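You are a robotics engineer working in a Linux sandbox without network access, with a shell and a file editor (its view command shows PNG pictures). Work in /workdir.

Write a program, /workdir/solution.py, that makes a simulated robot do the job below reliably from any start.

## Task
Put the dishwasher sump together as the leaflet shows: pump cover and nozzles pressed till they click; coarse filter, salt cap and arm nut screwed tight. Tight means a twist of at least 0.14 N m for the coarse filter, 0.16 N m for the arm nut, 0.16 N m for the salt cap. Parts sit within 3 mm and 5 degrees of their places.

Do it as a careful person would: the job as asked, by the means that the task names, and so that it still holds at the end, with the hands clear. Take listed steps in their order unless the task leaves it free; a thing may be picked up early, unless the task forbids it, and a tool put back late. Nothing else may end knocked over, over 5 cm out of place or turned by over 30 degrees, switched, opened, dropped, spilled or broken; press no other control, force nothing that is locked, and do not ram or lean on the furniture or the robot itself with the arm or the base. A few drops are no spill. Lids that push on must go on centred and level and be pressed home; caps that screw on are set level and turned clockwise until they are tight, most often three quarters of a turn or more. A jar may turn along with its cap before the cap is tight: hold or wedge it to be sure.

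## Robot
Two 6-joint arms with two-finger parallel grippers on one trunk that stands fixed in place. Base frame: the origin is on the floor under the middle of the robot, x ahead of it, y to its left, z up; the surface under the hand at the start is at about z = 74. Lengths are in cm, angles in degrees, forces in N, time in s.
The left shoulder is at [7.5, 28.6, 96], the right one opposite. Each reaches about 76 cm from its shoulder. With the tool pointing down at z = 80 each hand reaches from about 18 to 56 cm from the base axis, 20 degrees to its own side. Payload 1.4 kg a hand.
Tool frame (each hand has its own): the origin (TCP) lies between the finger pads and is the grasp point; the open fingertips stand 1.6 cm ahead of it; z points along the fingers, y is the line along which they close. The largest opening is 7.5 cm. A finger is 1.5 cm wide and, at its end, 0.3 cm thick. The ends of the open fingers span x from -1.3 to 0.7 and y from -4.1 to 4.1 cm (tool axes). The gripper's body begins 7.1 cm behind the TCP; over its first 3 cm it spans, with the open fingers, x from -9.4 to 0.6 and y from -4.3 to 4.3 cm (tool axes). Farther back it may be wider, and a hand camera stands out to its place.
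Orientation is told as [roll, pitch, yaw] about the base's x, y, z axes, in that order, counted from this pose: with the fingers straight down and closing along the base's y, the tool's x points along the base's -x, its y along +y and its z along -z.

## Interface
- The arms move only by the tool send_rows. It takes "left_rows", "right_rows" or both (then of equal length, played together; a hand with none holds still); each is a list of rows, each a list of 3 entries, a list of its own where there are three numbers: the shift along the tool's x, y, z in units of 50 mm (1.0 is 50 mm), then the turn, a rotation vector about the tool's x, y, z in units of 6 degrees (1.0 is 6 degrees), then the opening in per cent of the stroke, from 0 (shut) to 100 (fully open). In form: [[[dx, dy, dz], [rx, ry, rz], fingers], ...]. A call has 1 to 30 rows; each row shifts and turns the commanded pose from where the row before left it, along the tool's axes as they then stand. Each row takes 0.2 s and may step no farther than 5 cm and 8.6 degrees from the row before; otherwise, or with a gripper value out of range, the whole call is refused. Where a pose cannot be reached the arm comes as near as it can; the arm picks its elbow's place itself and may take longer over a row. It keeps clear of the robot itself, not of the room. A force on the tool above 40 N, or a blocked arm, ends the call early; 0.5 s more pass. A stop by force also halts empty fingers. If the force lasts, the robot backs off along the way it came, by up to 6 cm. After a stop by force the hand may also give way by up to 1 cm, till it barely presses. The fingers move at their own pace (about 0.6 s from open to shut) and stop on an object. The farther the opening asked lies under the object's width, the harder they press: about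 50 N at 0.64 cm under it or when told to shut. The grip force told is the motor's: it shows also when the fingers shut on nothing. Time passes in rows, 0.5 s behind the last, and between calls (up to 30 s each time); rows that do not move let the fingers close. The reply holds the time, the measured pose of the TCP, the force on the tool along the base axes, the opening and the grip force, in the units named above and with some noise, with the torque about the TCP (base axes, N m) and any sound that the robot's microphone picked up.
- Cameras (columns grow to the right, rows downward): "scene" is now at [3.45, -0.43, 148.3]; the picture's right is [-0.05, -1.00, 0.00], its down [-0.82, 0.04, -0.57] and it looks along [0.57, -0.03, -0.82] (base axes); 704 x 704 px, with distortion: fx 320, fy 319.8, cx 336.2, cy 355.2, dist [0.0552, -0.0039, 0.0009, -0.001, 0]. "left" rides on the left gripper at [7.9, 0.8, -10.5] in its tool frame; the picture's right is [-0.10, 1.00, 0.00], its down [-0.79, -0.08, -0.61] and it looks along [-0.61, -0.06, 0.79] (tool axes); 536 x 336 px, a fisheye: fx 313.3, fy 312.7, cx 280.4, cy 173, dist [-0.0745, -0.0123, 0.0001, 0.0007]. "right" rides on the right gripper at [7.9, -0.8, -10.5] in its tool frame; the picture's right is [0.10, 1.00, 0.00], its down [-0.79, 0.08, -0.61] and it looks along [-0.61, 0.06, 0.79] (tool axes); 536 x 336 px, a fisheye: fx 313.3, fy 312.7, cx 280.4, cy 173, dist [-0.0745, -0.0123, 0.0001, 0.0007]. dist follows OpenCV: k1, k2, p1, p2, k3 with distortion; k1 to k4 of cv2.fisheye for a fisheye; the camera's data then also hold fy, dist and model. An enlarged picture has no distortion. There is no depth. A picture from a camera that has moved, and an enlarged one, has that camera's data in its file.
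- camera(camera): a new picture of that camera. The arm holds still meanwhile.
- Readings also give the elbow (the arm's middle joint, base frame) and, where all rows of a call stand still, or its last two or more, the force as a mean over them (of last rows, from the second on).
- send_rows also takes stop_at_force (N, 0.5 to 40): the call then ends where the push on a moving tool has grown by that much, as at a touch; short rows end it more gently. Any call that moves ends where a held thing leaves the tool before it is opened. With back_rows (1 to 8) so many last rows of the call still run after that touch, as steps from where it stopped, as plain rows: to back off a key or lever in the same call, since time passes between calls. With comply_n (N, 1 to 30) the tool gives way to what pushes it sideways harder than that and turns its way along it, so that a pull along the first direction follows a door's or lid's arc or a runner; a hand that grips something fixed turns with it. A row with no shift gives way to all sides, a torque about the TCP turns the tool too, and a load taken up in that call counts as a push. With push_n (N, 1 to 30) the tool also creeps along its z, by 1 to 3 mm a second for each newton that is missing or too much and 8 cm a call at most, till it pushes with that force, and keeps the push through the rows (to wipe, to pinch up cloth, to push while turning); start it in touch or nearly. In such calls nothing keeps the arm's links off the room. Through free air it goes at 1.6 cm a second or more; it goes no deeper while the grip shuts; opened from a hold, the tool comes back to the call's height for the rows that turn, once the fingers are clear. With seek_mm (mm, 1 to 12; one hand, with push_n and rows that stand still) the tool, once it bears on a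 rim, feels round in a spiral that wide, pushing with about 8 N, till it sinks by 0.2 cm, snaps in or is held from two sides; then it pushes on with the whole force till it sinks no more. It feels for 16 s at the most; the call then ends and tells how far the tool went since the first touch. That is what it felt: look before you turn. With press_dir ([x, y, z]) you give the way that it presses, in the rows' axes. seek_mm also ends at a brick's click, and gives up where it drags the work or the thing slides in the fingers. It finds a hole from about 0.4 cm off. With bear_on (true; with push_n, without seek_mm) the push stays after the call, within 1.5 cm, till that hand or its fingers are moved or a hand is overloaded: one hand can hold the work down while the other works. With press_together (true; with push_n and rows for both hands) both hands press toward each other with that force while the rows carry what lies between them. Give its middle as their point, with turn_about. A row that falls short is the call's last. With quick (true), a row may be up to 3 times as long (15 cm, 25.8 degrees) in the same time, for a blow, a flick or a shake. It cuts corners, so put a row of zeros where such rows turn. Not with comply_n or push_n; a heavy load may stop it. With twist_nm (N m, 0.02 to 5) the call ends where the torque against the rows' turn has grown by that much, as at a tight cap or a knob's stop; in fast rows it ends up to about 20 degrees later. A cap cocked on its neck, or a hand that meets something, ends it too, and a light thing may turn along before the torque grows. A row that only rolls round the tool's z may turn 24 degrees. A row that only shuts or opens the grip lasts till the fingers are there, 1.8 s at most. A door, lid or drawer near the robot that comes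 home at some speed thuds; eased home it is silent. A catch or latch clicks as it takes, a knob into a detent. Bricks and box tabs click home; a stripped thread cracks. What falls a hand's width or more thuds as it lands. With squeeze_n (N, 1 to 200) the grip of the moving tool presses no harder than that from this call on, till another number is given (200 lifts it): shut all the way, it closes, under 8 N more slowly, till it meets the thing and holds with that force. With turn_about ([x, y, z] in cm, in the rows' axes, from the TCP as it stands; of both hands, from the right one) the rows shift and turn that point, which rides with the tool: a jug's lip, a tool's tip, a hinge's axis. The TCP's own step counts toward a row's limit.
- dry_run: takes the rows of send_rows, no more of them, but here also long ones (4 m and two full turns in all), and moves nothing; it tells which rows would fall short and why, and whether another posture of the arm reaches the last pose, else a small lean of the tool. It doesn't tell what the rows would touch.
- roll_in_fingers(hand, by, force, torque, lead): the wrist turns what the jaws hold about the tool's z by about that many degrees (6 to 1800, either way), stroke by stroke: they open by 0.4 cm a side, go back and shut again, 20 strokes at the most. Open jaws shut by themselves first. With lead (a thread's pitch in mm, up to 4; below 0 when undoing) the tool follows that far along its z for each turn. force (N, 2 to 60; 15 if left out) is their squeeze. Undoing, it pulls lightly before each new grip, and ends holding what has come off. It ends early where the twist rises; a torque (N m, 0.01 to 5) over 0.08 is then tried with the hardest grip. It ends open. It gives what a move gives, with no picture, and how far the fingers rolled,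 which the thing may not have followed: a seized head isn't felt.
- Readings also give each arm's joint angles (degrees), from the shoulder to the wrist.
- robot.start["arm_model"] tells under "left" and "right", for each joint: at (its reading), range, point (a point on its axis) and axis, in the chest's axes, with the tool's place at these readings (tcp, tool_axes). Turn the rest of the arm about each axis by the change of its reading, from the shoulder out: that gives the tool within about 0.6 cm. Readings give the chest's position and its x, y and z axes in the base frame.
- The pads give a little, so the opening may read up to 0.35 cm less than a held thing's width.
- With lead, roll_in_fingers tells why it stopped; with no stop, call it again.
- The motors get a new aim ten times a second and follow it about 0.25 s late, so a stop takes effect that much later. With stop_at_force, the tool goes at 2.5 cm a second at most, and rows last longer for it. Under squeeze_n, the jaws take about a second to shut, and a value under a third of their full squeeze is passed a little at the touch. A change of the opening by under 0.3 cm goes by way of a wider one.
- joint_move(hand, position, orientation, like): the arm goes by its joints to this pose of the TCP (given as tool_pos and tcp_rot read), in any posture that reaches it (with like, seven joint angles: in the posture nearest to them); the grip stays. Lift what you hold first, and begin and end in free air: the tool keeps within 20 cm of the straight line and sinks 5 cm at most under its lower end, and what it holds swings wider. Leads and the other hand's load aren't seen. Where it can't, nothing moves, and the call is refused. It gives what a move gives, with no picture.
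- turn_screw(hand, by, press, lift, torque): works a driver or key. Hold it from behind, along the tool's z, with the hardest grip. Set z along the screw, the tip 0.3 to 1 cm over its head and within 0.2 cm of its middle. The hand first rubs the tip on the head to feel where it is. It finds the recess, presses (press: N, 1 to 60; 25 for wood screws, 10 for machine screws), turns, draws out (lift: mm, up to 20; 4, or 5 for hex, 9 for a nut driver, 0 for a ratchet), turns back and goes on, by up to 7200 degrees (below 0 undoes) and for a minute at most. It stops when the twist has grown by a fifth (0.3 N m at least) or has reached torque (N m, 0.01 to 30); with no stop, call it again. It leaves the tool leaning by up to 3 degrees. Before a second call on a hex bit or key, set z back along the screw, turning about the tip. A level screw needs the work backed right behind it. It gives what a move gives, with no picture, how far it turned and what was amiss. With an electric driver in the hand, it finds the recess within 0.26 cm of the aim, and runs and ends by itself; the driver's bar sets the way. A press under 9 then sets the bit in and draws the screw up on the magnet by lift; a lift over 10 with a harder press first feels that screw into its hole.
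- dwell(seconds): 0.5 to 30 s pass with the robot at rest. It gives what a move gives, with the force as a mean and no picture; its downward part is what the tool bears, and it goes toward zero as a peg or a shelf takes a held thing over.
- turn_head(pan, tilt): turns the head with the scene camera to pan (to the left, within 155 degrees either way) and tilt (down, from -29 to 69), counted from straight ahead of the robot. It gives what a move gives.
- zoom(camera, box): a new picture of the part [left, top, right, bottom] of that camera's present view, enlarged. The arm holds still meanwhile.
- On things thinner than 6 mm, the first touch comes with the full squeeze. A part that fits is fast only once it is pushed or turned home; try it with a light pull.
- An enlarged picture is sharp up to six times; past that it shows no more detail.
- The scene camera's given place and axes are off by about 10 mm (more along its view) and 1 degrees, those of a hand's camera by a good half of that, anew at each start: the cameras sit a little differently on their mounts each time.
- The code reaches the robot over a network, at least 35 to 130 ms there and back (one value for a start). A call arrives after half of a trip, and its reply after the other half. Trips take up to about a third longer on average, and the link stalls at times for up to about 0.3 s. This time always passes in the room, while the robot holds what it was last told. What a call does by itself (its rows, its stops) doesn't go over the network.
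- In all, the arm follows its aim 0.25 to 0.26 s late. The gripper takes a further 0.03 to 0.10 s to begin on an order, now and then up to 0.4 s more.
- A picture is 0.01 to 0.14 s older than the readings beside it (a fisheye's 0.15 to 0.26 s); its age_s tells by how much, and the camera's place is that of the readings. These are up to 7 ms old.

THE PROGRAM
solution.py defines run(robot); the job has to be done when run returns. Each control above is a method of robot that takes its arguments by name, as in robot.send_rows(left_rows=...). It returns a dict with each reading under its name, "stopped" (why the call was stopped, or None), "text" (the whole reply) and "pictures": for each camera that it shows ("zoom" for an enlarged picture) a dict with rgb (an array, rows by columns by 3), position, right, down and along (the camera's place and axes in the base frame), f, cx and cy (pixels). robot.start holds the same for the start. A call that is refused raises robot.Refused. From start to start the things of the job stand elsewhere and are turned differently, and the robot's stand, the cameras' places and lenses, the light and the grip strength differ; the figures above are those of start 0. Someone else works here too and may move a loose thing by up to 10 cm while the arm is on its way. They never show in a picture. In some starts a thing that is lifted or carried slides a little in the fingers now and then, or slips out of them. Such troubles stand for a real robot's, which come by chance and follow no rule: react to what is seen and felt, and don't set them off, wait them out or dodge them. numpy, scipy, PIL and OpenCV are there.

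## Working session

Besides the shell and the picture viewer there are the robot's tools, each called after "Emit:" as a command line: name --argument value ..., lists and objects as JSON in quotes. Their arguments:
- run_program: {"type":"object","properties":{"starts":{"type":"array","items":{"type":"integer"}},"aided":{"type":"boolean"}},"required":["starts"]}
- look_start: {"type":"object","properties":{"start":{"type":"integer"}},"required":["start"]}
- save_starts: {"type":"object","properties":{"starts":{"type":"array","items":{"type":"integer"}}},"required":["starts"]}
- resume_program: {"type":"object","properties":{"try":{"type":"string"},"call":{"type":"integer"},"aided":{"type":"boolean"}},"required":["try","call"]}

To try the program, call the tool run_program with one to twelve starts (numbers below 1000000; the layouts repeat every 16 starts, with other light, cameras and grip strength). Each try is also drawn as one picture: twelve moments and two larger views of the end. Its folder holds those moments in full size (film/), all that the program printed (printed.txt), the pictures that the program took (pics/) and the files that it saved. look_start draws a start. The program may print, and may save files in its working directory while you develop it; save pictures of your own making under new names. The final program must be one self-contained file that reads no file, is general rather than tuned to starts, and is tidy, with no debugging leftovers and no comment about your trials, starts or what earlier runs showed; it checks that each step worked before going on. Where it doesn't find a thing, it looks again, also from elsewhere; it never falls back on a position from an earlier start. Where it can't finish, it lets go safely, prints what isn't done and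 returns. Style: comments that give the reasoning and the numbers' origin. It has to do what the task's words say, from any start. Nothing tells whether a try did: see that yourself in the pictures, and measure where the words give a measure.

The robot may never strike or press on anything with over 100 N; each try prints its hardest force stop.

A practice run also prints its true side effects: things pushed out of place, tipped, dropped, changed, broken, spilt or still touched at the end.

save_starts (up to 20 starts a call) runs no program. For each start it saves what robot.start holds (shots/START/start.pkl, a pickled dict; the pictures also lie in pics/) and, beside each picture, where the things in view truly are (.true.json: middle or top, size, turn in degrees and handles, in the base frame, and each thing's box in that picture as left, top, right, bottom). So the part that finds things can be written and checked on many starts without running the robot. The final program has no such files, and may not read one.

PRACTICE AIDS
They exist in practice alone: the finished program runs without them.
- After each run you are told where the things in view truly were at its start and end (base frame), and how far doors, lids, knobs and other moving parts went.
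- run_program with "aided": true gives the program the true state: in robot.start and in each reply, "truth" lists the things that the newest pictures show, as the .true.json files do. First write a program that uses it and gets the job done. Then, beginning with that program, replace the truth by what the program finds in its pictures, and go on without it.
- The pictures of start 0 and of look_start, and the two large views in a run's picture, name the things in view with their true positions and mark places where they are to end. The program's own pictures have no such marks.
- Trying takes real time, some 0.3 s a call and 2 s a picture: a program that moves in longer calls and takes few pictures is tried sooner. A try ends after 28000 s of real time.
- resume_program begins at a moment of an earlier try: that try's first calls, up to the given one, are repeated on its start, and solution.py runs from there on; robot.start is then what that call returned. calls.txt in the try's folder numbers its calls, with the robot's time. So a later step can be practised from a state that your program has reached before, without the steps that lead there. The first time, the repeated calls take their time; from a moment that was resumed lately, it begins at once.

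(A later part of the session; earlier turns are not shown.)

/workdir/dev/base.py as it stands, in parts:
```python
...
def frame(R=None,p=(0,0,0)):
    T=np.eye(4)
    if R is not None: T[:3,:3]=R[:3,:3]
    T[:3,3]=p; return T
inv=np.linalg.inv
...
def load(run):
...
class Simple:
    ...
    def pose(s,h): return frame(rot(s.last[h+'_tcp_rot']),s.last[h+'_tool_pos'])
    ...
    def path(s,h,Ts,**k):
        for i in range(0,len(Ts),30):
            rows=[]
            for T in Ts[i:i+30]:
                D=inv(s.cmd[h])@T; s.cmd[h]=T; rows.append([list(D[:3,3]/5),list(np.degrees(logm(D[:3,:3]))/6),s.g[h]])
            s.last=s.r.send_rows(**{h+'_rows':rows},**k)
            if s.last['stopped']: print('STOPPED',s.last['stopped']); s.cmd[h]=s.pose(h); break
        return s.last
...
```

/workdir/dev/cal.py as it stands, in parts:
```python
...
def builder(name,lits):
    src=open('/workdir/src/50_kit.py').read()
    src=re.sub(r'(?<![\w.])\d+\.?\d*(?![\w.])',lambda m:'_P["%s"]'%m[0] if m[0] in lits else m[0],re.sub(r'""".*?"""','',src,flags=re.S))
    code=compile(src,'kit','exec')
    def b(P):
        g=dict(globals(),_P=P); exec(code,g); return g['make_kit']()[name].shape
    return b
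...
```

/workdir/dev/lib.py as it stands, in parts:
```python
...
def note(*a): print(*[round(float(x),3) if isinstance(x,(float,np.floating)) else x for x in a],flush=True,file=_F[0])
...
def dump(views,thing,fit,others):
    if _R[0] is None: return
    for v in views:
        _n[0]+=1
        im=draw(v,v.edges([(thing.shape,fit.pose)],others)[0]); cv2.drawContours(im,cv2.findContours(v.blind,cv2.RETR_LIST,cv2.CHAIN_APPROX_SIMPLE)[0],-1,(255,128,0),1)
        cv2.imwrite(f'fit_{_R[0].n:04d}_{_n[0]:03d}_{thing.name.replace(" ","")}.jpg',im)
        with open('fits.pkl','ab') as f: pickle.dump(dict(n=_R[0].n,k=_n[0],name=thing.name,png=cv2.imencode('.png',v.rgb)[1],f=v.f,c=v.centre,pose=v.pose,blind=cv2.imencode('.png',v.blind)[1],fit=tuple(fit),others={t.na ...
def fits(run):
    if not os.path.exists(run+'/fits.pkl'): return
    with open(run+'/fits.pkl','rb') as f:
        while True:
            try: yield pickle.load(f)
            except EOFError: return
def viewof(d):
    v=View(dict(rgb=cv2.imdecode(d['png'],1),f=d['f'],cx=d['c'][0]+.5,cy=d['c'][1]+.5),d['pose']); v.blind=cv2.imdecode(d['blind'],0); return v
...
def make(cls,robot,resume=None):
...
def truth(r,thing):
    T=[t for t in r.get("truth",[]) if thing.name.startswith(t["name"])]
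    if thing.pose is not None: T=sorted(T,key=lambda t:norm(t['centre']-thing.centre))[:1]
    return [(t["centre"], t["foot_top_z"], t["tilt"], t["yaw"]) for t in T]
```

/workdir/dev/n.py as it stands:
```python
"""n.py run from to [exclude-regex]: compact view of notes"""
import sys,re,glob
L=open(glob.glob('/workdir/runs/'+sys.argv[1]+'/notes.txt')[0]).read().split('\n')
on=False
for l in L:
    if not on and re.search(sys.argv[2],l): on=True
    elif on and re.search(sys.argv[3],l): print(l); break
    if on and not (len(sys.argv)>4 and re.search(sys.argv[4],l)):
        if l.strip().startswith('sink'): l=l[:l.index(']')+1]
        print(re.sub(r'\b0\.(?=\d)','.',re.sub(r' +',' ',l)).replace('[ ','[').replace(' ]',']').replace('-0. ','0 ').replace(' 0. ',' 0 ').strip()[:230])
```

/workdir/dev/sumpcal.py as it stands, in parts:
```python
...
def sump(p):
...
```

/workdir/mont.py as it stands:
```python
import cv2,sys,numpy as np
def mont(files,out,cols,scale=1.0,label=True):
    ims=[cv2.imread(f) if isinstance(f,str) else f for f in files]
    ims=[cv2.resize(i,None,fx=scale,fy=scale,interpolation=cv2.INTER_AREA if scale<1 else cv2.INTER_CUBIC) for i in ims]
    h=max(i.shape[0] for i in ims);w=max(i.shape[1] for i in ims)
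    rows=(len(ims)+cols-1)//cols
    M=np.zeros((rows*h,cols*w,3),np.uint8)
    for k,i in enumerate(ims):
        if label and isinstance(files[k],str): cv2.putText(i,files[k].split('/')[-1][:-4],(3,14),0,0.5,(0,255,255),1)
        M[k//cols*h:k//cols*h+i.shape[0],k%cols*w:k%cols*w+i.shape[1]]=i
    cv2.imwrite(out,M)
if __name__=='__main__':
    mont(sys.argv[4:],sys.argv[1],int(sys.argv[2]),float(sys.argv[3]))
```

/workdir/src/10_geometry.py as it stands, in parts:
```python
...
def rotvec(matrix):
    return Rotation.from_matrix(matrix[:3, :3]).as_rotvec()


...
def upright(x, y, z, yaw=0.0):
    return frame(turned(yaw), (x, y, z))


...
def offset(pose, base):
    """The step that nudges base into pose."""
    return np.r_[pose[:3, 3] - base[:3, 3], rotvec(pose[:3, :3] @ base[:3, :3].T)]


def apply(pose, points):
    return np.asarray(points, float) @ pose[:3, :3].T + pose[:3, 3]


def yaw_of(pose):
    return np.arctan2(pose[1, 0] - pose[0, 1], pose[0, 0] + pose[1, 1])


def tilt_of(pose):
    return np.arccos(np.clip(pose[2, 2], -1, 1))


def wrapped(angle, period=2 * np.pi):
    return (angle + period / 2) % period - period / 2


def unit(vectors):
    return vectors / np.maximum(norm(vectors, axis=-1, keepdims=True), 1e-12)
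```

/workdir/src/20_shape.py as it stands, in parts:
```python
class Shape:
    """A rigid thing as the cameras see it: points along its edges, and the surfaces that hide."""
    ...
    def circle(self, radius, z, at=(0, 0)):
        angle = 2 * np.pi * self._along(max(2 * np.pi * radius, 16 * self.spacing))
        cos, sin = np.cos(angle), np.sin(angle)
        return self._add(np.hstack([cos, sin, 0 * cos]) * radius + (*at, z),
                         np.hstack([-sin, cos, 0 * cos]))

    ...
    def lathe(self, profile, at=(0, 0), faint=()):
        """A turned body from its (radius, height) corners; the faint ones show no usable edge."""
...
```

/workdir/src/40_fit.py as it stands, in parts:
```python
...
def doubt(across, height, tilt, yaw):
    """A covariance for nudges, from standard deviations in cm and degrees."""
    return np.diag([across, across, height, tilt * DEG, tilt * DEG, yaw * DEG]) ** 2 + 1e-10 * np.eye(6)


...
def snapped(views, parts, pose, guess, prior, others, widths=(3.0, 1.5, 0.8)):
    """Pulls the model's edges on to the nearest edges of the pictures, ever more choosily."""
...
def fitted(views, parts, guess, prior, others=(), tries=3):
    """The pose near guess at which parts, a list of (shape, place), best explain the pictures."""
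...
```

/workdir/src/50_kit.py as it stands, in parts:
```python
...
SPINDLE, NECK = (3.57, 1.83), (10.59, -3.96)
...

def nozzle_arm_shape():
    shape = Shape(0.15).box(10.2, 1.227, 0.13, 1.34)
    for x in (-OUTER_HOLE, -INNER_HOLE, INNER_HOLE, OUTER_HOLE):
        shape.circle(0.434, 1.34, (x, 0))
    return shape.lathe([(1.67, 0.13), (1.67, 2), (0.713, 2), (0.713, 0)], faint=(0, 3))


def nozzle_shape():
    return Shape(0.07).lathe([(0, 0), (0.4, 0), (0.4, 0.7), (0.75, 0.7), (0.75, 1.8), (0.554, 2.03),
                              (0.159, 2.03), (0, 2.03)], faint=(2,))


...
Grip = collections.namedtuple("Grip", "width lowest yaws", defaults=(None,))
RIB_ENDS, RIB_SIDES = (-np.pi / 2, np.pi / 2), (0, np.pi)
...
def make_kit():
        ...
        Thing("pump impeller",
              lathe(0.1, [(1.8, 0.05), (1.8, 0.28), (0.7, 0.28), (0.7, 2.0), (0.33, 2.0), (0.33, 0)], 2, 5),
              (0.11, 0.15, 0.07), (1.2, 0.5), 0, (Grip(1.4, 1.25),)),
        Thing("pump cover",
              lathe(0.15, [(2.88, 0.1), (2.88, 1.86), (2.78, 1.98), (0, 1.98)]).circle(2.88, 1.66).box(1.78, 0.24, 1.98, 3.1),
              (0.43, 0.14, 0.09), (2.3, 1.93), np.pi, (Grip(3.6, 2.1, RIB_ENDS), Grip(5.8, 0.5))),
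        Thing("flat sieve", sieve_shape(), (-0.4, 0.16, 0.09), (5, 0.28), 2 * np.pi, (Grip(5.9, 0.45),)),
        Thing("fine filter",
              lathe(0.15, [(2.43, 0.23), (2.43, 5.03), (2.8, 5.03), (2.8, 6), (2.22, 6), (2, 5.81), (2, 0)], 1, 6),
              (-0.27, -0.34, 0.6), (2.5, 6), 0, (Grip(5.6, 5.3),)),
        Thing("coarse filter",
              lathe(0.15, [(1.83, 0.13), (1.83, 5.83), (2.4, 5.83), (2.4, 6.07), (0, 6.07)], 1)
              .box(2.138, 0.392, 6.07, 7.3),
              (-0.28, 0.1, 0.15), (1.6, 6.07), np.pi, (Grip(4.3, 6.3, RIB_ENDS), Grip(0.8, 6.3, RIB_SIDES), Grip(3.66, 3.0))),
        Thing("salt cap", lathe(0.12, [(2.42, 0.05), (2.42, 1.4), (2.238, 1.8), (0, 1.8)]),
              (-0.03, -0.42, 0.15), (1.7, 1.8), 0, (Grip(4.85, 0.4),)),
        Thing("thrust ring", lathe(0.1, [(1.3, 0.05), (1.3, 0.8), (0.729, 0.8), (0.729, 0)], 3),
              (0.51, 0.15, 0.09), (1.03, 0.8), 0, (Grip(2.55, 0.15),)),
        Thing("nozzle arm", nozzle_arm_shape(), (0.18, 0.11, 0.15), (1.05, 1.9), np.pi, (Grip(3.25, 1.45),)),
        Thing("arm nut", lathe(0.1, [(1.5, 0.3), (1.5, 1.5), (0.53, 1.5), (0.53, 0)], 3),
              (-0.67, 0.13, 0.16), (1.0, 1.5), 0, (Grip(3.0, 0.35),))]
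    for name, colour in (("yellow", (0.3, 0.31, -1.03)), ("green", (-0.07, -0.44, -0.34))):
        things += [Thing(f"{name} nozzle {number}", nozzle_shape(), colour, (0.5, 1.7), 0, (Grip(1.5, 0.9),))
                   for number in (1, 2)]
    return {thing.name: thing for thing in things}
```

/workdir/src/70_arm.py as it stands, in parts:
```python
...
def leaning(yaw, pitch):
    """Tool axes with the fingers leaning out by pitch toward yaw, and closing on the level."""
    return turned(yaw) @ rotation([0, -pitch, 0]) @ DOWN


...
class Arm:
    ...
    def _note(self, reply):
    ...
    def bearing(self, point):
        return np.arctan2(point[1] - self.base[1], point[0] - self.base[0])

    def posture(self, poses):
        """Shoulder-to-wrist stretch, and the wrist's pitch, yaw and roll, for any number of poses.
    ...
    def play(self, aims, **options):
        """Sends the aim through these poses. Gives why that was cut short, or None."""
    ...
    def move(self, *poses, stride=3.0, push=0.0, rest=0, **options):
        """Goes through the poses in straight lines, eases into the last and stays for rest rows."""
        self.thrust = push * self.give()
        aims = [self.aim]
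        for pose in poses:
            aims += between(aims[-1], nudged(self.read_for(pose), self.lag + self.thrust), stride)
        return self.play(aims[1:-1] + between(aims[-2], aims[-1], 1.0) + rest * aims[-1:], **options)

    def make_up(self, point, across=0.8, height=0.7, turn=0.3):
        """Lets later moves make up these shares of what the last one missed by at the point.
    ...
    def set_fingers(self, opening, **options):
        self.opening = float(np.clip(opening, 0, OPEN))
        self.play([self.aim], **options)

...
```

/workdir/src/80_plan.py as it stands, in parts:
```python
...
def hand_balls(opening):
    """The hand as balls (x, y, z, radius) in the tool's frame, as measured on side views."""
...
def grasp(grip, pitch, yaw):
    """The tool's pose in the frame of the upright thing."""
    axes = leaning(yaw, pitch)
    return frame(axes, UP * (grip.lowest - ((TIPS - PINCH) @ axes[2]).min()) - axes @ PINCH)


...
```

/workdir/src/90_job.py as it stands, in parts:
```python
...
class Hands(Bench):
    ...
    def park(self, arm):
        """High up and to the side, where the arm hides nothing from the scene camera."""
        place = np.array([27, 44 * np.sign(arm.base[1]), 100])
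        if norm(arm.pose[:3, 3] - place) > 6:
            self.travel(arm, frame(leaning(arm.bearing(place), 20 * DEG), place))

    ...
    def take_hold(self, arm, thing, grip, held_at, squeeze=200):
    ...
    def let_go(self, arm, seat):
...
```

```bash
cd /workdir && python - <<'E'
import re
s=open('src/50_kit.py').read()
s=s.replace('''lathe(0.15, [(1.83, 0.13), (1.83, 5.83), (2.4, 5.83), (2.4, 6.07), (0, 6.07)], 1)
              .box(2.138, 0.392, 6.07, 7.3),
              (-0.28, 0.1, 0.15), (1.6, 6.07), np.pi, (Grip(4.3, 6.3, RIB_ENDS), Grip(0.8, 6.3, RIB_SIDES), Grip(3.66, 3.0))),''',
'''coarse_filter_shape(), (-0.28, 0.1, 0.15), (1.6, 6), np.pi,
              (Grip(4, 6.2, RIB_ENDS), Grip(0.8, 6.2, RIB_SIDES), Grip(3.62, 3.0))),''').replace('"coarse filter",\n              coarse','"coarse filter", coarse')
s=s.replace('''def nozzle_arm_shape():''','''def coarse_filter_shape():
    shape = Shape(0.15).box(1.975, 0.372, 6, 7.34)
    for z in (1.24, 2.52, 3.73, 4.69):    # the hoops of its lattice
        shape.circle(1.82, z)
    return shape.lathe([(1.813, 0.08), (1.813, 5.51), (2.406, 5.51), (2.406, 5.9), (2.307, 6), (0, 6)], faint=(1,))


def nozzle_arm_shape():''')
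s=s.replace("[(2.42, 0.05), (2.42, 1.4), (2.238, 1.8), (0, 1.8)]","[(2.405, 0.06), (2.405, 1.32), (2.395, 1.65), (2.25, 1.8), (0, 1.8)]")
s=s.replace("[(1.3, 0.05), (1.3, 0.8), (0.729, 0.8), (0.729, 0)]","[(1.3, 0.08), (1.3, 0.8), (0.733, 0.8), (0.733, 0)]")
s=s.replace("[(1.5, 0.3), (1.5, 1.5), (0.53, 1.5), (0.53, 0)]","[(1.5, 0.473), (1.5, 1.5), (0.535, 1.5), (0.535, 0)]")
s=s.replace('''[(0, 0), (0.4, 0), (0.4, 0.7), (0.75, 0.7), (0.75, 1.8), (0.554, 2.03),
                              (0.159, 2.03), (0, 2.03)]''','''[(0, 0.06), (0.4, 0.06), (0.4, 0.69), (0.75, 0.69), (0.75, 1.79), (0.554, 2),
                              (0.172, 2), (0, 2)]''')
open('src/50_kit.py','w').write(s)
E
cat > dev/bias.py <<'E'
"""bias.py runs...: error of the load's seen place against the truth, in the sump's frame"""
from lib import *
kit=make_kit(); TS=upright(49.13,-7.27,74,-np.pi/2); res=collections.defaultdict(list)
for run in sys.argv[1:]:
    run='/workdir/runs/'+run; L={e[0]:e[3] for e in load(run)}; D=[]
    for d in fits(run):
        D=(D+[d])[-3:]
        if len(D)==3 and D[0]['name']!='sump' and D[1]['name']==D[2]['name']=='sump' and D[1]['n']==D[2]['n']==D[0]['n']+1:
            a,b,c=D; k=kit[a['name']]; vs=[viewof(b),viewof(c)]; oth=[(kit[n].shape,p) for n,p in b['others'].items() if n in kit]
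            S=snapped(vs,[(kit['sump'].shape,np.eye(4))],b['fit'][0],b['fit'][0],doubt(.2,.2,1,1),oth)
            pr=doubt(.1,.1,.7,4); r=unit(a['fit'][0][:3,3]-a['pose'][:3,3]); pr[:3,:3]+=.1*np.outer(r,r)
            F=fitted(vs[1:],[(k.shape,np.eye(4))],a['fit'][0],pr,[(kit[n].shape,p) for n,p in a['others'].items() if n in kit])
            k.pose=TS@inv(S.pose)@F.pose; t=truth(L[a['n']],k)
            if not t: continue
            e=k.centre-t[0][0]; r=unit(k.centre-(TS@inv(S.pose)@vs[1].pose)[:3,3]); h=unit(r*(1,1,0))
            res[k.name.rstrip(' 12'),run[-7:]].append([e@h,e@np.cross(UP,h),e[2],F.quality,S.quality,tilt_of(k.pose)/DEG,t[0][2]])
for k,v in res.items(): print(k,len(v),np.median(v,0),np.std(v,0)[:3])
E
(python dev/bias.py 015_start1 015_start11 & python dev/bias.py 015_start4 015_start14; wait) 2>&1 | sort
```

```text
('arm nut', 'start11') 3 [ 0.18 -0.1  -0.03  0.81  0.82  0.32  0.  ] [0.01 0.01 0.05]
('arm nut', 'start14') 3 [ 0.14 -0.17 -0.07  0.81  0.84  0.46  1.  ] [0.02 0.02 0.05]
('coarse filter', '_start4') 4 [ 0.2  -0.02 -0.08  0.85  0.84  2.82  3.  ] [0.03 0.02 0.02]
('fine filter', '_start1') 4 [-0.03  0.08  0.08  0.88  0.79  1.13  2.  ] [0.02 0.03 0.05]
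('fine filter', '_start4') 4 [-0.09  0.08  0.09  0.9   0.81  0.44  0.5 ] [0.02 0.03 0.04]
('flat sieve', '_start1') 4 [ 0.22 -0.6   0.04  0.86  0.8   1.37  1.  ] [0.09 0.05 0.05]
('flat sieve', '_start4') 4 [-0.01 -0.53 -0.02  0.89  0.81  0.88  0.5 ] [0.15 0.05 0.06]
('green nozzle', 'start14') 6 [ 0.2  -0.15 -0.05  0.91  0.81  1.14  1.  ] [0.07 0.07 0.07]
('nozzle arm', 'start11') 4 [ 0.15 -0.13 -0.    0.89  0.87  0.43  0.5 ] [0.04 0.02 0.02]
('nozzle arm', 'start14') 4 [ 0.14 -0.11 -0.    0.9   0.88  0.26  1.  ] [0.05 0.02 0.02]
('pump cover', '_start1') 3 [ 0.12 -0.01  0.01  0.79  0.81  0.58  0.  ] [0.01 0.02 0.  ]
('pump cover', '_start4') 3 [ 0.1  -0.03 -0.01  0.79  0.82  0.38  1.  ] [0.01 0.03 0.02]
('pump impeller', '_start1') 3 [ 0.08 -0.1   0.    0.76  0.74  0.54  0.  ] [0.04 0.02 0.02]
('pump impeller', '_start4') 3 [ 0.06 -0.14 -0.05  0.78  0.79  0.28  0.  ] [0.03 0.02 0.05]
('salt cap', 'start11') 3 [-0.1  -0.09  0.17  0.91  0.86  0.44  1.  ] [0.04 0.03 0.03]
('salt cap', 'start14') 3 [-0.05 -0.13  0.12  0.92  0.86  0.45  0.  ] [0.03 0.03 0.03]
('thrust ring', 'start11') 4 [ 0.14 -0.08  0.02  0.7   0.85  0.62  0.  ] [0.04 0.03 0.02]
('thrust ring', 'start14') 4 [ 0.1  -0.1  -0.01  0.71  0.86  0.75  1.  ] [0.05 0.03 0.04]
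('yellow nozzle', 'start11') 3 [ 0.26 -0.13 -0.05  0.87  0.86  0.42  1.  ] [0.01 0.01 0.02]
('yellow nozzle', 'start14') 6 [ 0.24 -0.07 -0.07  0.91  0.84  0.78  1.  ] [0.02 0.03 0.02]
```

```bash
cd /workdir && python - <<'E'
s=open('src/50_kit.py').read()
def rep(a,b):
    global s
    assert a in s,a
    s=s.replace(a,b)
rep("box(1.975, 0.372, 6, 7.34)","box(1.965, 0.37, 6, 7.33)")
rep("(1.24, 2.52, 3.73, 4.69)","(1.26, 2.54, 3.74, 4.7)"); rep("circle(1.82, z)","circle(1.81, z)")
rep("[(1.813, 0.08), (1.813, 5.51), (2.406, 5.51), (2.406, 5.9), (2.307, 6), (0, 6)]","[(1.804, 0.11), (1.804, 5.51), (2.394, 5.51), (2.394, 5.9), (2.295, 6), (0, 6)]")
rep("[(2.405, 0.06), (2.405, 1.32), (2.395, 1.65), (2.25, 1.8), (0, 1.8)]","[(2.448, 0.03), (2.448, 1.31), (2.438, 1.647), (2.29, 1.8), (0, 1.8)]")
rep("[(1.5, 0.473), (1.5, 1.5), (0.535, 1.5), (0.535, 0)]","[(1.494, 0.477), (1.494, 1.5), (0.533, 1.5), (0.533, 0)]")
rep("[(2.43, 0.23), (2.43, 5.03), (2.8, 5.03), (2.8, 6), (2.22, 6), (2, 5.81), (2, 0)]","[(2.46, 0.16), (2.46, 5.02), (2.835, 5.02), (2.835, 6), (2.248, 6), (2.025, 5.81), (2.025, 0)]")
rep('''[(0, 0.06), (0.4, 0.06), (0.4, 0.69), (0.75, 0.69), (0.75, 1.79), (0.554, 2),
                              (0.172, 2), (0, 2)]''','''[(0, 0.08), (0.396, 0.08), (0.396, 0.7), (0.743, 0.7), (0.743, 1.79), (0.549, 2),
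                              (0.17, 2), (0, 2)]''')
open('src/50_kit.py','w').write(s)
E
cat > solution.py <<'E'
import sys; sys.path.insert(0,'/workdir/dev')
from lib import *
def swing(a,axis,ang,step=5,**o):
    L=a.pose@a.hold; n=max(1,int(abs(ang)/step+.99))
    return a.move(*[upright(*axis,L[2,3],yaw_of(L)+ang*DEG*(i+1)/n)@inv(a.hold) for i in range(n)],**o)
def regrip(J,a,k,axis,z,low,sq):
    a.lag[:]=0; a.move(a.pose); a.set_fingers(k.grips[0].width+1.1); a.load=None
    k.pose=upright(*axis,z); b=a.bearing(axis); y0=wrapped(yaw_of(a.pose@frame(DOWN))-b)/DEG; g=k.grips[0]._replace(lowest=low)
    P=[k.pose@grasp(g,26*DEG,b+y*DEG) for y in np.linspace(y0,50,15)]
    a.move(*P)
    for i in range(3):
        m=offset(a.pose,P[-1])
        if norm(m[:3])<.2: break
        a.make_up(k.centre); a.move(P[-1])
    st=a.set_fingers(0,squeeze_n=sq); a.load,a.hold=k,inv(a.pose)@k.pose
    note('regrip',i,m*U,a.width,a.reply['right_finger_force'],a.twist,a.reply['time_s'])
def tr(J,k): return truth(J.robot.camera(camera='right'),k),truth(J.robot.last,J.things['nozzle arm'])
def strip(J,a,k,axis,z,low):
    for r in range(2):
        regrip(J,a,k,axis,z,low,200); note(tr(J,k)); L=a.pose@a.hold
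        for i in range(1,24):
            a.move(upright(*axis,z,yaw_of(L)-4*i*DEG)@inv(a.hold),stride=.8,rest=1)
            note('  tw',4*i,round(-wrapped(yaw_of(a.pose@a.hold)-yaw_of(L))/DEG,1),a.twist)
            if 'heard' in a.reply['text'] or abs(a.twist)>1.6 or a.reply['stopped']: note(tr(J,k)); return
        note(tr(J,k))
def run(robot):
    J=make(Hands,robot,resume=('015_start11',457)); T=J.things; a=J.arms['right']; k=T['arm nut']
    axis=apply(J.sump.pose,(*SPINDLE,0))[:2]; z=86.2
    for n in range(14):
        regrip(J,a,k,axis,z,.6,25)
        st=swing(a,axis,-100,twist_nm=.12); z-=.04
        note('stroke',n,round(wrapped(yaw_of(a.pose@a.hold))/DEG),a.twist,a.force,tr(J,k))
        if st and n>4: break
    strip(J,a,k,axis,z,.6)
    J.let_go(a,upright(*axis,z)); 
    r=J.robot.joint_move(hand='right',position=list(a.aim[:3,3]),orientation=list(Rotation.from_matrix(a.aim[:3,:3]@DOWN).as_euler('xyz',degrees=True)),like=a.reply['right_joint angles'])
    b=a.read; t=a.reply['time_s']; a._note(r); note('joint_move',offset(b,a.aim)*U,offset(a.read,a.aim)*U,r['time_s']-t); a.play([a.aim]*2); note(offset(a.read,a.aim)*U)
    k=T['salt cap']; axis=apply(J.sump.pose,(*NECK,0))[:2]; k.pose=upright(*axis,79.3)
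    J.take_hold(a,k,k.grips[0],grasp(k.grips[0],30*DEG,a.bearing(axis)+10*DEG)); L=a.pose@a.hold; note(tr(J,k))
    for i in range(1,13):
        a.move(upright(*L[:3,3],yaw_of(L)-4*i*DEG)@inv(a.hold),stride=.8,rest=1)
        note('  tw',4*i,round(-wrapped(yaw_of(a.pose@a.hold)-yaw_of(L))/DEG,1),a.twist)
        if 'heard' in a.reply['text'] or abs(a.twist)>1.6 or a.reply['stopped']: break
    note(tr(J,k)); J.let_go(a,k.pose); J.park(a)
    out=[]
    for r,p,y in itertools.product((17,20,23,26,29),(-30,-10,10,25,40),(-80,-40,0,40,80)):
        G=frame(leaning(y*DEG,p*DEG),a.base+(r,0,76.5)); D=inv(a.aim)@G
        t=J.robot.dry_run(right_rows=[[list(D[:3,3]/5),list(rotvec(D)/6/DEG),50]])['text']; out.append((r,p,y,G,t))
    pickle.dump((a.base,out),open('dry.pkl','wb'))
E
sed -n '456,459p' runs/015_start11/calls.txt | cut -c1-150
```

```text
456 812.4 s send_rows
457 813.3 s send_rows
458 814.1 s send_rows
459 815.1 s send_rows
```

Emit:
resume_program --try "015_start11" --call 457 --aided true

```text
start 11: the program ran to its end; ended at 1029 s after 261 calls; force stops 1, the hardest at 40 N; side effects: none; picture: runs/016_start11/film.png
truly, at the start (base frame, cm): pump impeller middle [35.2, -29.8, 76.3], turned -53.0 degrees; valve ball middle [44.4, -42.0, 76.0], turned 37.0 degrees; flat sieve middle [42.5, 22.0, 76.0], turned -120.0 degrees; fine filter middle [62.1, 9.1, 77.0], turned -93.0 degrees; thrust ring middle [38.5, -34.1, 75.7], turned -53.0 degrees; nozzle arm middle [62.2, -35.5, 75.0], turned -103.0 degrees; pump cover middle [60.6, 28.2, 75.5], turned -62.0 degrees; coarse filter middle [69.1, 23.8, 77.6], turned -105.0 degrees; arm nut middle [41.6, -38.3, 76.0], turned -53.0 degrees; yellow nozzle middle [35.9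, -41.5, 75.6], turned -53.0 degrees; green nozzle middle [29.9, -33.5, 75.6], turned -53.0 degrees; green nozzle middle [38.9, -45.5, 75.6], turned -53.0 degrees; yellow nozzle middle [32.9, -37.5, 75.6], turned -53.0 degrees; salt cap middle [51.8, -53.7, 74.9], turned -94.0 degrees; peg board middle [37.6, -37.1, 74.9], turned -53.0 degrees; sieve rest middle [43.1, 23.1, 74.7], turned -120.0 degrees
truly, at the end (base frame, cm): pump impeller middle [35.2, -29.8, 76.3], turned -53.0 degrees; valve ball middle [44.4, -42.0, 76.0], turned 37.0 degrees; flat sieve middle [42.5, 22.0, 76.0], turned -120.0 degrees; fine filter middle [62.1, 9.1, 77.0], turned -93.0 degrees; thrust ring middle [50.8, -10.8, 83.4], turned -16.0 degrees; nozzle arm middle [50.8, -10.8, 84.8], turned -91.0 degrees; pump cover middle [60.6, 28.2, 75.5], turned -62.0 degrees; coarse filter middle [69.1, 23.8, 77.6], turned -105.0 degrees; arm nut middle [50.8, -10.8, 86.7], turned -22.0 degrees; yellow nozzle middle [35.9, -41.5, 75.6], turned -53.0 degrees; green nozzle middle [29.8, -33.5, 75.6], turned -53.0 degrees; green nozzle middle [38.9, -45.5, 75.6], turned -53.0 degrees; yellow nozzle middle [32.9, -37.5, 75.6], turned -53.0 degrees; salt cap middle [45.0, -17.8, 80.2], turned 136.0 degrees; peg board middle [37.6, -37.1, 74.9], turned -53.0 degrees; marker ball middle [42.0, 55.0, 76.5], turned -90.0 degrees
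```

```bash
cd /workdir; python dev/n.py 016_start11 'regrip' 'XXX' | cut -c1-170; python - <<'E'
import pickle,re,collections
b,out=pickle.load(open('/workdir/runs/016_start11/dry.pkl','rb'))
print(out[0][4][:400]); print(out[-13][4][:300])
row=collections.defaultdict(str)
for r,p,y,G,t in out: row[r]+=('B' if 'body' in t else 'x' if 'short' in t else '.')+(' ' if y==80 else '')
for r in row: print(r,row[r])
E
```

```text
regrip 1 [-.12 .01 .1 -.34 -.04 -.29] 2.87 22.0 -.02 820.8
stroke 0 -99 .09 [.2 .2 1.1] ([([50.8, -10.8, 86.9], [86.2, 87.7], 0, -137.0)], [([50.8, -10.8, 84.8], [83.8, 85.8], 0, -91.0)])
regrip 1 [0 .04 .01 -.01 -.03 .15] 2.9 20.5 .03 835.4
stroke 1 -99 .08 [-2.9 -2.5 -.3] ([([50.8, -10.8, 86.9], [86.1, 87.6], 0, 124.0)], [([50.8, -10.8, 84.8], [83.8, 85.8], 0, -91.0)])
regrip 1 [-.08 .02 .08 -.16 -.18 -.04] 2.85 22.3 .0 849.7
stroke 2 -100 .06 [-3.5 -1.6 .1] ([([50.8, -10.8, 86.8], [86.1, 87.6], 0, 23.0)], [([50.8, -10.8, 84.8], [83.8, 85.8], 0, -91.0)])
regrip 1 [.02 -.08 .09 -.1 -.38 -.03] 2.86 21.8 -.04 863.2
stroke 3 -99 .07 [-6.2 -4.2 .6] ([([50.8, -10.8, 86.8], [86.0, 87.5], 0, -75.0)], [([50.8, -10.8, 84.8], [83.8, 85.8], 0, -91.0)])
regrip 1 [-.15 0 .07 -.11 -.01 .05] 2.9 22.7 -.01 877.5
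stroke 4 -99 .08 [-6.9 -4.7 .1] ([([50.8, -10.8, 86.7], [86.0, 87.5], 0, -174.0)], [([50.8, -10.8, 84.8], [83.8, 85.8], 0, -91.0)])
regrip 1 [-.08 -.07 .07 -.08 -.29 -.08] 2.87 21.7 -.01 891.1
stroke 5 -99 .06 [-7.1 -5.8 -.5] ([([50.8, -10.8, 86.7], [86.0, 87.5], 0, 85.0)], [([50.8, -10.8, 84.8], [83.8, 85.8], 0, -91.0)])
regrip 0 [-.12 .02 .11 -.13 -.09 .11] 2.83 22.6 -.03 904.0
!! ['stopped in row 19 (right hand): the torque grew by the amount asked; the commanded pose is now the measured one'] []
stroke 6 -90 -.11 [2.4 1.4 1.6] ([([50.8, -10.8, 86.7], [85.9, 87.4], 0, -5.0)], [([50.8, -10.8, 84.8], [83.8, 85.8], 0, -91.0)])
regrip 1 [-.02 .01 .06 .15 -.25 .66] 2.82 58.9 -.13 916.8
([([50.8, -10.8, 86.7], [85.9, 87.4], 0, -5.0)], [([50.8, -10.8, 84.8], [83.8, 85.8], 0, -91.0)])
tw 4 2.1 .2
tw 8 6.1 .21
tw 12 9.7 .29
tw 16 13.8 .3
tw 20 17.5 .36
tw 24 20.2 .58
tw 28 23.0 .83
tw 32 25.5 1.21
tw 36 29.3 1.15
tw 40 34.0 .92
tw 44 38.2 .87
tw 48 43.4 .64
tw 52 48.1 .51
tw 56 51.5 .75
tw 60 53.7 .99
tw 64 57.2 1.11
tw 68 60.6 1.21
tw 72 65.3 1.16
tw 76 72.6 .51
tw 80 76.1 .66
tw 84 79.4 .76
tw 88 87.3 .17
tw 92 91.3 .24
([([50.8, -10.8, 86.7], [85.9, 87.4], 0, -22.0)], [([50.8, -10.8, 84.8], [83.8, 85.8], 0, -91.0)])
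regrip 0 [.05 .14 .12 .14 -.34 .82] 2.85 59.2 -.01 954.0
([([50.8, -10.8, 86.7], [85.9, 87.4], 0, -22.0)], [([50.8, -10.8, 84.8], [83.8, 85.8], 0, -91.0)])
tw 4 .6 .59
tw 8 2.3 .96
tw 12 6.2 .95
tw 16 11.2 .68
tw 20 15.4 .71
tw 24 19.5 .6
tw 28 22.9 .86
tw 32 25.5 1.01
tw 36 28.7 1.22
tw 40 32.8 1.21
tw 44 36.9 1.06
tw 48 43.5 .59
tw 52 46.9 .66
tw 56 50.2 .8
tw 60 58.3 .23
tw 64 62.3 .29
tw 68 65.3 .47
!! ['stopped in row 3 (right hand): the held thing left the tool; the commanded pose is now the measured one'] []
tw 72 70.7 -.04
([([50.8, -10.8, 86.7], [85.9, 87.4], 0, -22.0)], [([50.8, -10.8, 84.8], [83.8, 85.8], 0, -91.0)])
sight sump .839 642 [-.03 .06 .04 .01 .02 .06]
SEATED arm nut .778 [-.01 -.02 .12 -.1 -.04 0.] [.7 .09 -.71] [([50.8, -10.8, 86.7], [85.9, 87.4], 0, -22.0)]
joint_move [-.19 -.08 -.47 -.37 1.1 -.04] [.06 -.03 -.36 -.06 .42 -.09] 2.8
[.05 -.03 -.36 -.06 .42 -.09]
sight salt cap .871 347 [.08 -.06 .16 .05 -.02 -.01]
sight salt cap .88 342 [-.02 .03 .03 0 -.03 -0.]
at grasp 0 [.01 -.03 .04 .03 .1 -.18] 31.263
shut [-.07 .05 .01 .15 .06 -.03] 4.78 59.2
([([45.0, -17.8, 80.2], [79.3, 81.1], 0, 146.0)], [([50.8, -10.8, 84.8], [83.8, 85.8], 0, -91.0)])
tw 4 2.1 .27
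tw 8 6.0 .28
tw 12 9.5 .42
tw 16 10.8 .96
tw 20 15.1 .83
tw 24 17.9 1.17
tw 28 20.5 1.37
tw 32 24.8 1.35
tw 36 29.9 1.02
tw 40 35.1 .96
tw 44 38.3 .97
tw 48 41.5 1.01
([([45.0, -17.8, 80.2], [79.3, 81.1], 0, 136.0)], [([50.8, -10.8, 84.8], [83.8, 85.8], 0, -91.0)])
sight sump .892 881 [.08 -.03 .19 0 -.02 -.11]
SEATED salt cap .847 [-.1 .05 -.08 .07 .13 -0.] [.77 -.14 -.62] [([45.0, -17.8, 80.2], [79.3, 81.1], 0, 136.0)]

every row is in reach
every row is in reach
17 ..... ..... .BBB. .BBB. .BBB. 
20 ..... ..... ..B.. .BBB. .BBB. 
23 ..... ..... ..... .BB.. .BBB. 
26 ..... ..... ..... ..... ..B.. 
29 ..... ..... ..... ..... ..... 
```

```bash
cd /workdir && cat tmp/p.py; cat > tmp/q.py <<'E'
import sys; sys.path.insert(0,'/workdir/dev')
from lib import *
class R: start=pickle.load(open('/workdir/shots/11/start.pkl','rb'))
a=Arm(R,'right'); b,out=pickle.load(open('/workdir/runs/016_start11/dry.pkl','rb'))
B=hand_balls(4); L=[]
for r,p,y,G,t in out:
    c=apply(G,B[:,:3]); L.append(('body' in t,float(a.posture(G)[0]),(norm((c-a.base)[:,:2],axis=1)-B[:,3]).min(),r,p,y))
print(a.base)
for l in sorted(L,key=lambda l:l[2]):
    if l[0] or l[2]<11: print(int(l[0]),np.round(l[1:],1),end='; ')
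E
python tmp/q.py | tail -3; python dev/n.py 015_start4 'CK 51' 'CK 91' 'sight|load' | cut -c1-120|head -22; grep -n "joint angles\|'heard'" -r dev/*.py | head -3; python - <<'E'
import sys; sys.path.insert(0,'/workdir/dev')
from base import *
for e in load('/workdir/runs/015_start4'):
    if 'heard' in e[3]['text']: print(e[3].keys()); break
E
```

```text
import sys; sys.path.insert(0,'/workdir/dev')
from lib import *
SE={'valve ball':(*BALL_SEAT,1.4),'pump impeller':(*PUMP,1),'pump cover':(*PUMP,1.5),'flat sieve':(*STUD,5),'fine filter':(*STUD,1.1),'coarse filter':(*STUD,1.3),'salt cap':(*NECK,5.1),'thrust ring':(*SPINDLE,8.7),'nozzle arm':(*SPINDLE,9.5),'arm nut':(*SPINDLE,11.6),'yellow nozzle 1':(3.55-8.4,1.8,10.1),'green nozzle 1':(3.55-4.7,1.8,10.1)}
for i in range(12):
    K=make_kit(); P=pickle.load(open(f'tmp/lay{i}.pkl','rb'))
    for n in K: K[n].pose=P[n]
    R=type('R',(),dict(start=pickle.load(open(f'shots/{i}/start.pkl','rb')))); A={h:Arm(R,h) for h in('left','right')}; t=time.time(); o=[]
    for n,s in SE.items():
        k=K[n]; a=A['left' if k.pose[1,3]>0 else 'right']; seat=P['sump']@upright(*s); ob=[x.model for x in K.values() if x is not k]
        p=planned(a,k,k.pose,ob,seat); tag=''
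        if p.cost==np.inf: p=planned(a,k,k.pose,ob); tag='F'
        if p.cost==np.inf: p=planned(a,k,k.pose,[]); tag='B'
        o.append(f"{n.split()[-1][:3] if 'filter' not in n else n[:3]}:{tag}{p.cost:.0f}/{np.arccos(-p.grasp[2,2])/DEG:.0f}" if p.grip else n+' NONE'); k.pose=seat
    print(i,*o,round(time.time()-t,1))
[  6.   -30.01   0.  ]
1 [ 3.4 -1.8 17.  40.   0. ]; 1 [ 6.2  1.2 20.  40.   0. ]; 1 [ 9.7  2.1 17.  25.   0. ]; 1 [ 9.1  4.2 23.  40.   0. ]; 1 [  8.2   4.2  17.   40.  -40. ]; 1 [ 8.2  4.2 17.  40.  40. ]; 1 [15.9  4.4 17.  10.   0. ]; 1 [12.5  5.1 20.  25.   0. ]; 1 [ 11.5   6.1  17.   25.  -40. ]; 1 [11.5  6.1 17.  25.  40. ]; 1 [ 10.5   6.5  20.   40.  -40. ]; 1 [10.5  6.5 20.  40.  40. ]; 1 [12.1  7.2 26.  40.   0. ]; 1 [18.8  7.4 20.  10.   0. ]; 1 [15.4  8.1 23.  25.   0. ]; 1 [15.9  8.5 17.  10.  40. ]; 1 [ 15.9   8.5  17.   10.  -40. ]; 0 [ 23.7   8.6  17.  -10.    0. ]; 1 [ 14.2   9.   20.   25.  -40. ]; 1 [14.2  9.  20.  25.  40. ]; 1 [ 13.1   9.   23.   40.  -40. ]; 1 [13.1  9.  23.  40.  40. ]; 0 [ 22.4   9.8  17.  -10.  -40. ]; 0 [ 22.4   9.8  17.  -10.   40. ]; 0 [15.  10.2 29.  40.   0. ]; 0 [ 15.8  10.3  17.   10.  -80. ]; 0 [15.8 10.3 17.  10.  80. ]; 0 [ 15.5  10.3  17.   25.  -80. ]; 0 [15.5 10.3 17.  25.  80. ]; 0 [21.7 10.4 23.  10.   0. ]; 0 [18.8 10.8 20.  10.  40. ]; 0 [ 18.8  10.8  20.   10.  -40. ]; 1 [ 17.1  11.9  23.   25.  -40. ]; CK 51 pump cover t=146 cpu=41
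PLAN pump cover 2.072 27.0
at grasp 3 [.11 -.01 .02 0 -.5 -.11] 44.058
shut [.12 -.02 .04 -.09 -.47 .05] 3.48 53.9
sink 2.75 [-.21 .05 2.53 -.11 .48 -.08]
sink 2.05 [0. .02 2.12 .25 0 .12]
sink 1.55 [.06 -.11 1.68 .09 -.2 .14]
sink 1.25 [-.15 .12 .95 .16 .12 .01]
sink 1.00 [-.07 .01 .98 .08 .11 -.04]
sink .35 [.03 -.02 .46 .25 .13 .06]
gate .75 True
!! ['heard: snap'] []
press 4 [-.02 .08 .12 .08 .02 .07] [3.81 -2.97 3.71]
press 8 [-.07 .12 0 .25 .33 .05] [-3. 1.8 9.07]
press 12 [-.16 .07 -.11 .24 .63 .05] [-1.67 1.34 14.06]
press 16 [-.22 .11 -.23 .31 1.13 -.02] [-5.35 3.12 19.82]
press 20 [-.34 .12 -.33 .47 1.54 -.15] [-4.92 2.57 25.67]
!! ['stopped in row 10 (left hand): the arm was blocked; the commanded pose is now the measured one'] []
press 24 [-.07 .05 .11 .56 1.35 .2] [-8.16 4.49 30.12]
!! ['stopped in row 17 (left hand): the arm was blocked; the commanded pose is now the measured one'] []
press 28 [-.16 .04 .12 .7 2.55 .05] [3. -1.8 4.6]
!! ['stopped in row 18 (left hand): the arm was blocked; the commanded pose is now the measured one'] []
dev/base.py:61:    def q(s,h): return np.radians(s.last[h+'_joint angles'])[[0,1,3,4,5,6]]
dev/partcal.py:51:        h=k['camera']; p=r['pictures']['zoom']; T=frame(rot(last[h+'_tcp_rot']),last[h+'_tool_pos']); q=np.radians(last[h+'_joint angles'])[[0,1,3,4,5,6]]; x=np.array(X[h])
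dict_keys(['stopped', 'text', 'time_s', 'left_tool_pos', 'left_tcp_rot', 'left_ft_force', 'left_mean force', 'left_ft_torque', 'left_gripper_width', 'left_finger_force', 'left_joint angles', 'left_elbow', 'right_tool_pos', 'right_tcp_rot', 'right_ft_force', 'right_mean force', 'right_ft_torque', 'right_gripper_width', 'right_finger_force', 'right_joint angles', 'right_elbow', "left joints allow a turn about the tool's z of", 'chest position', 'chest axes', 'head pan, tilt', 'heard', 'truth', 'pictures'])
```

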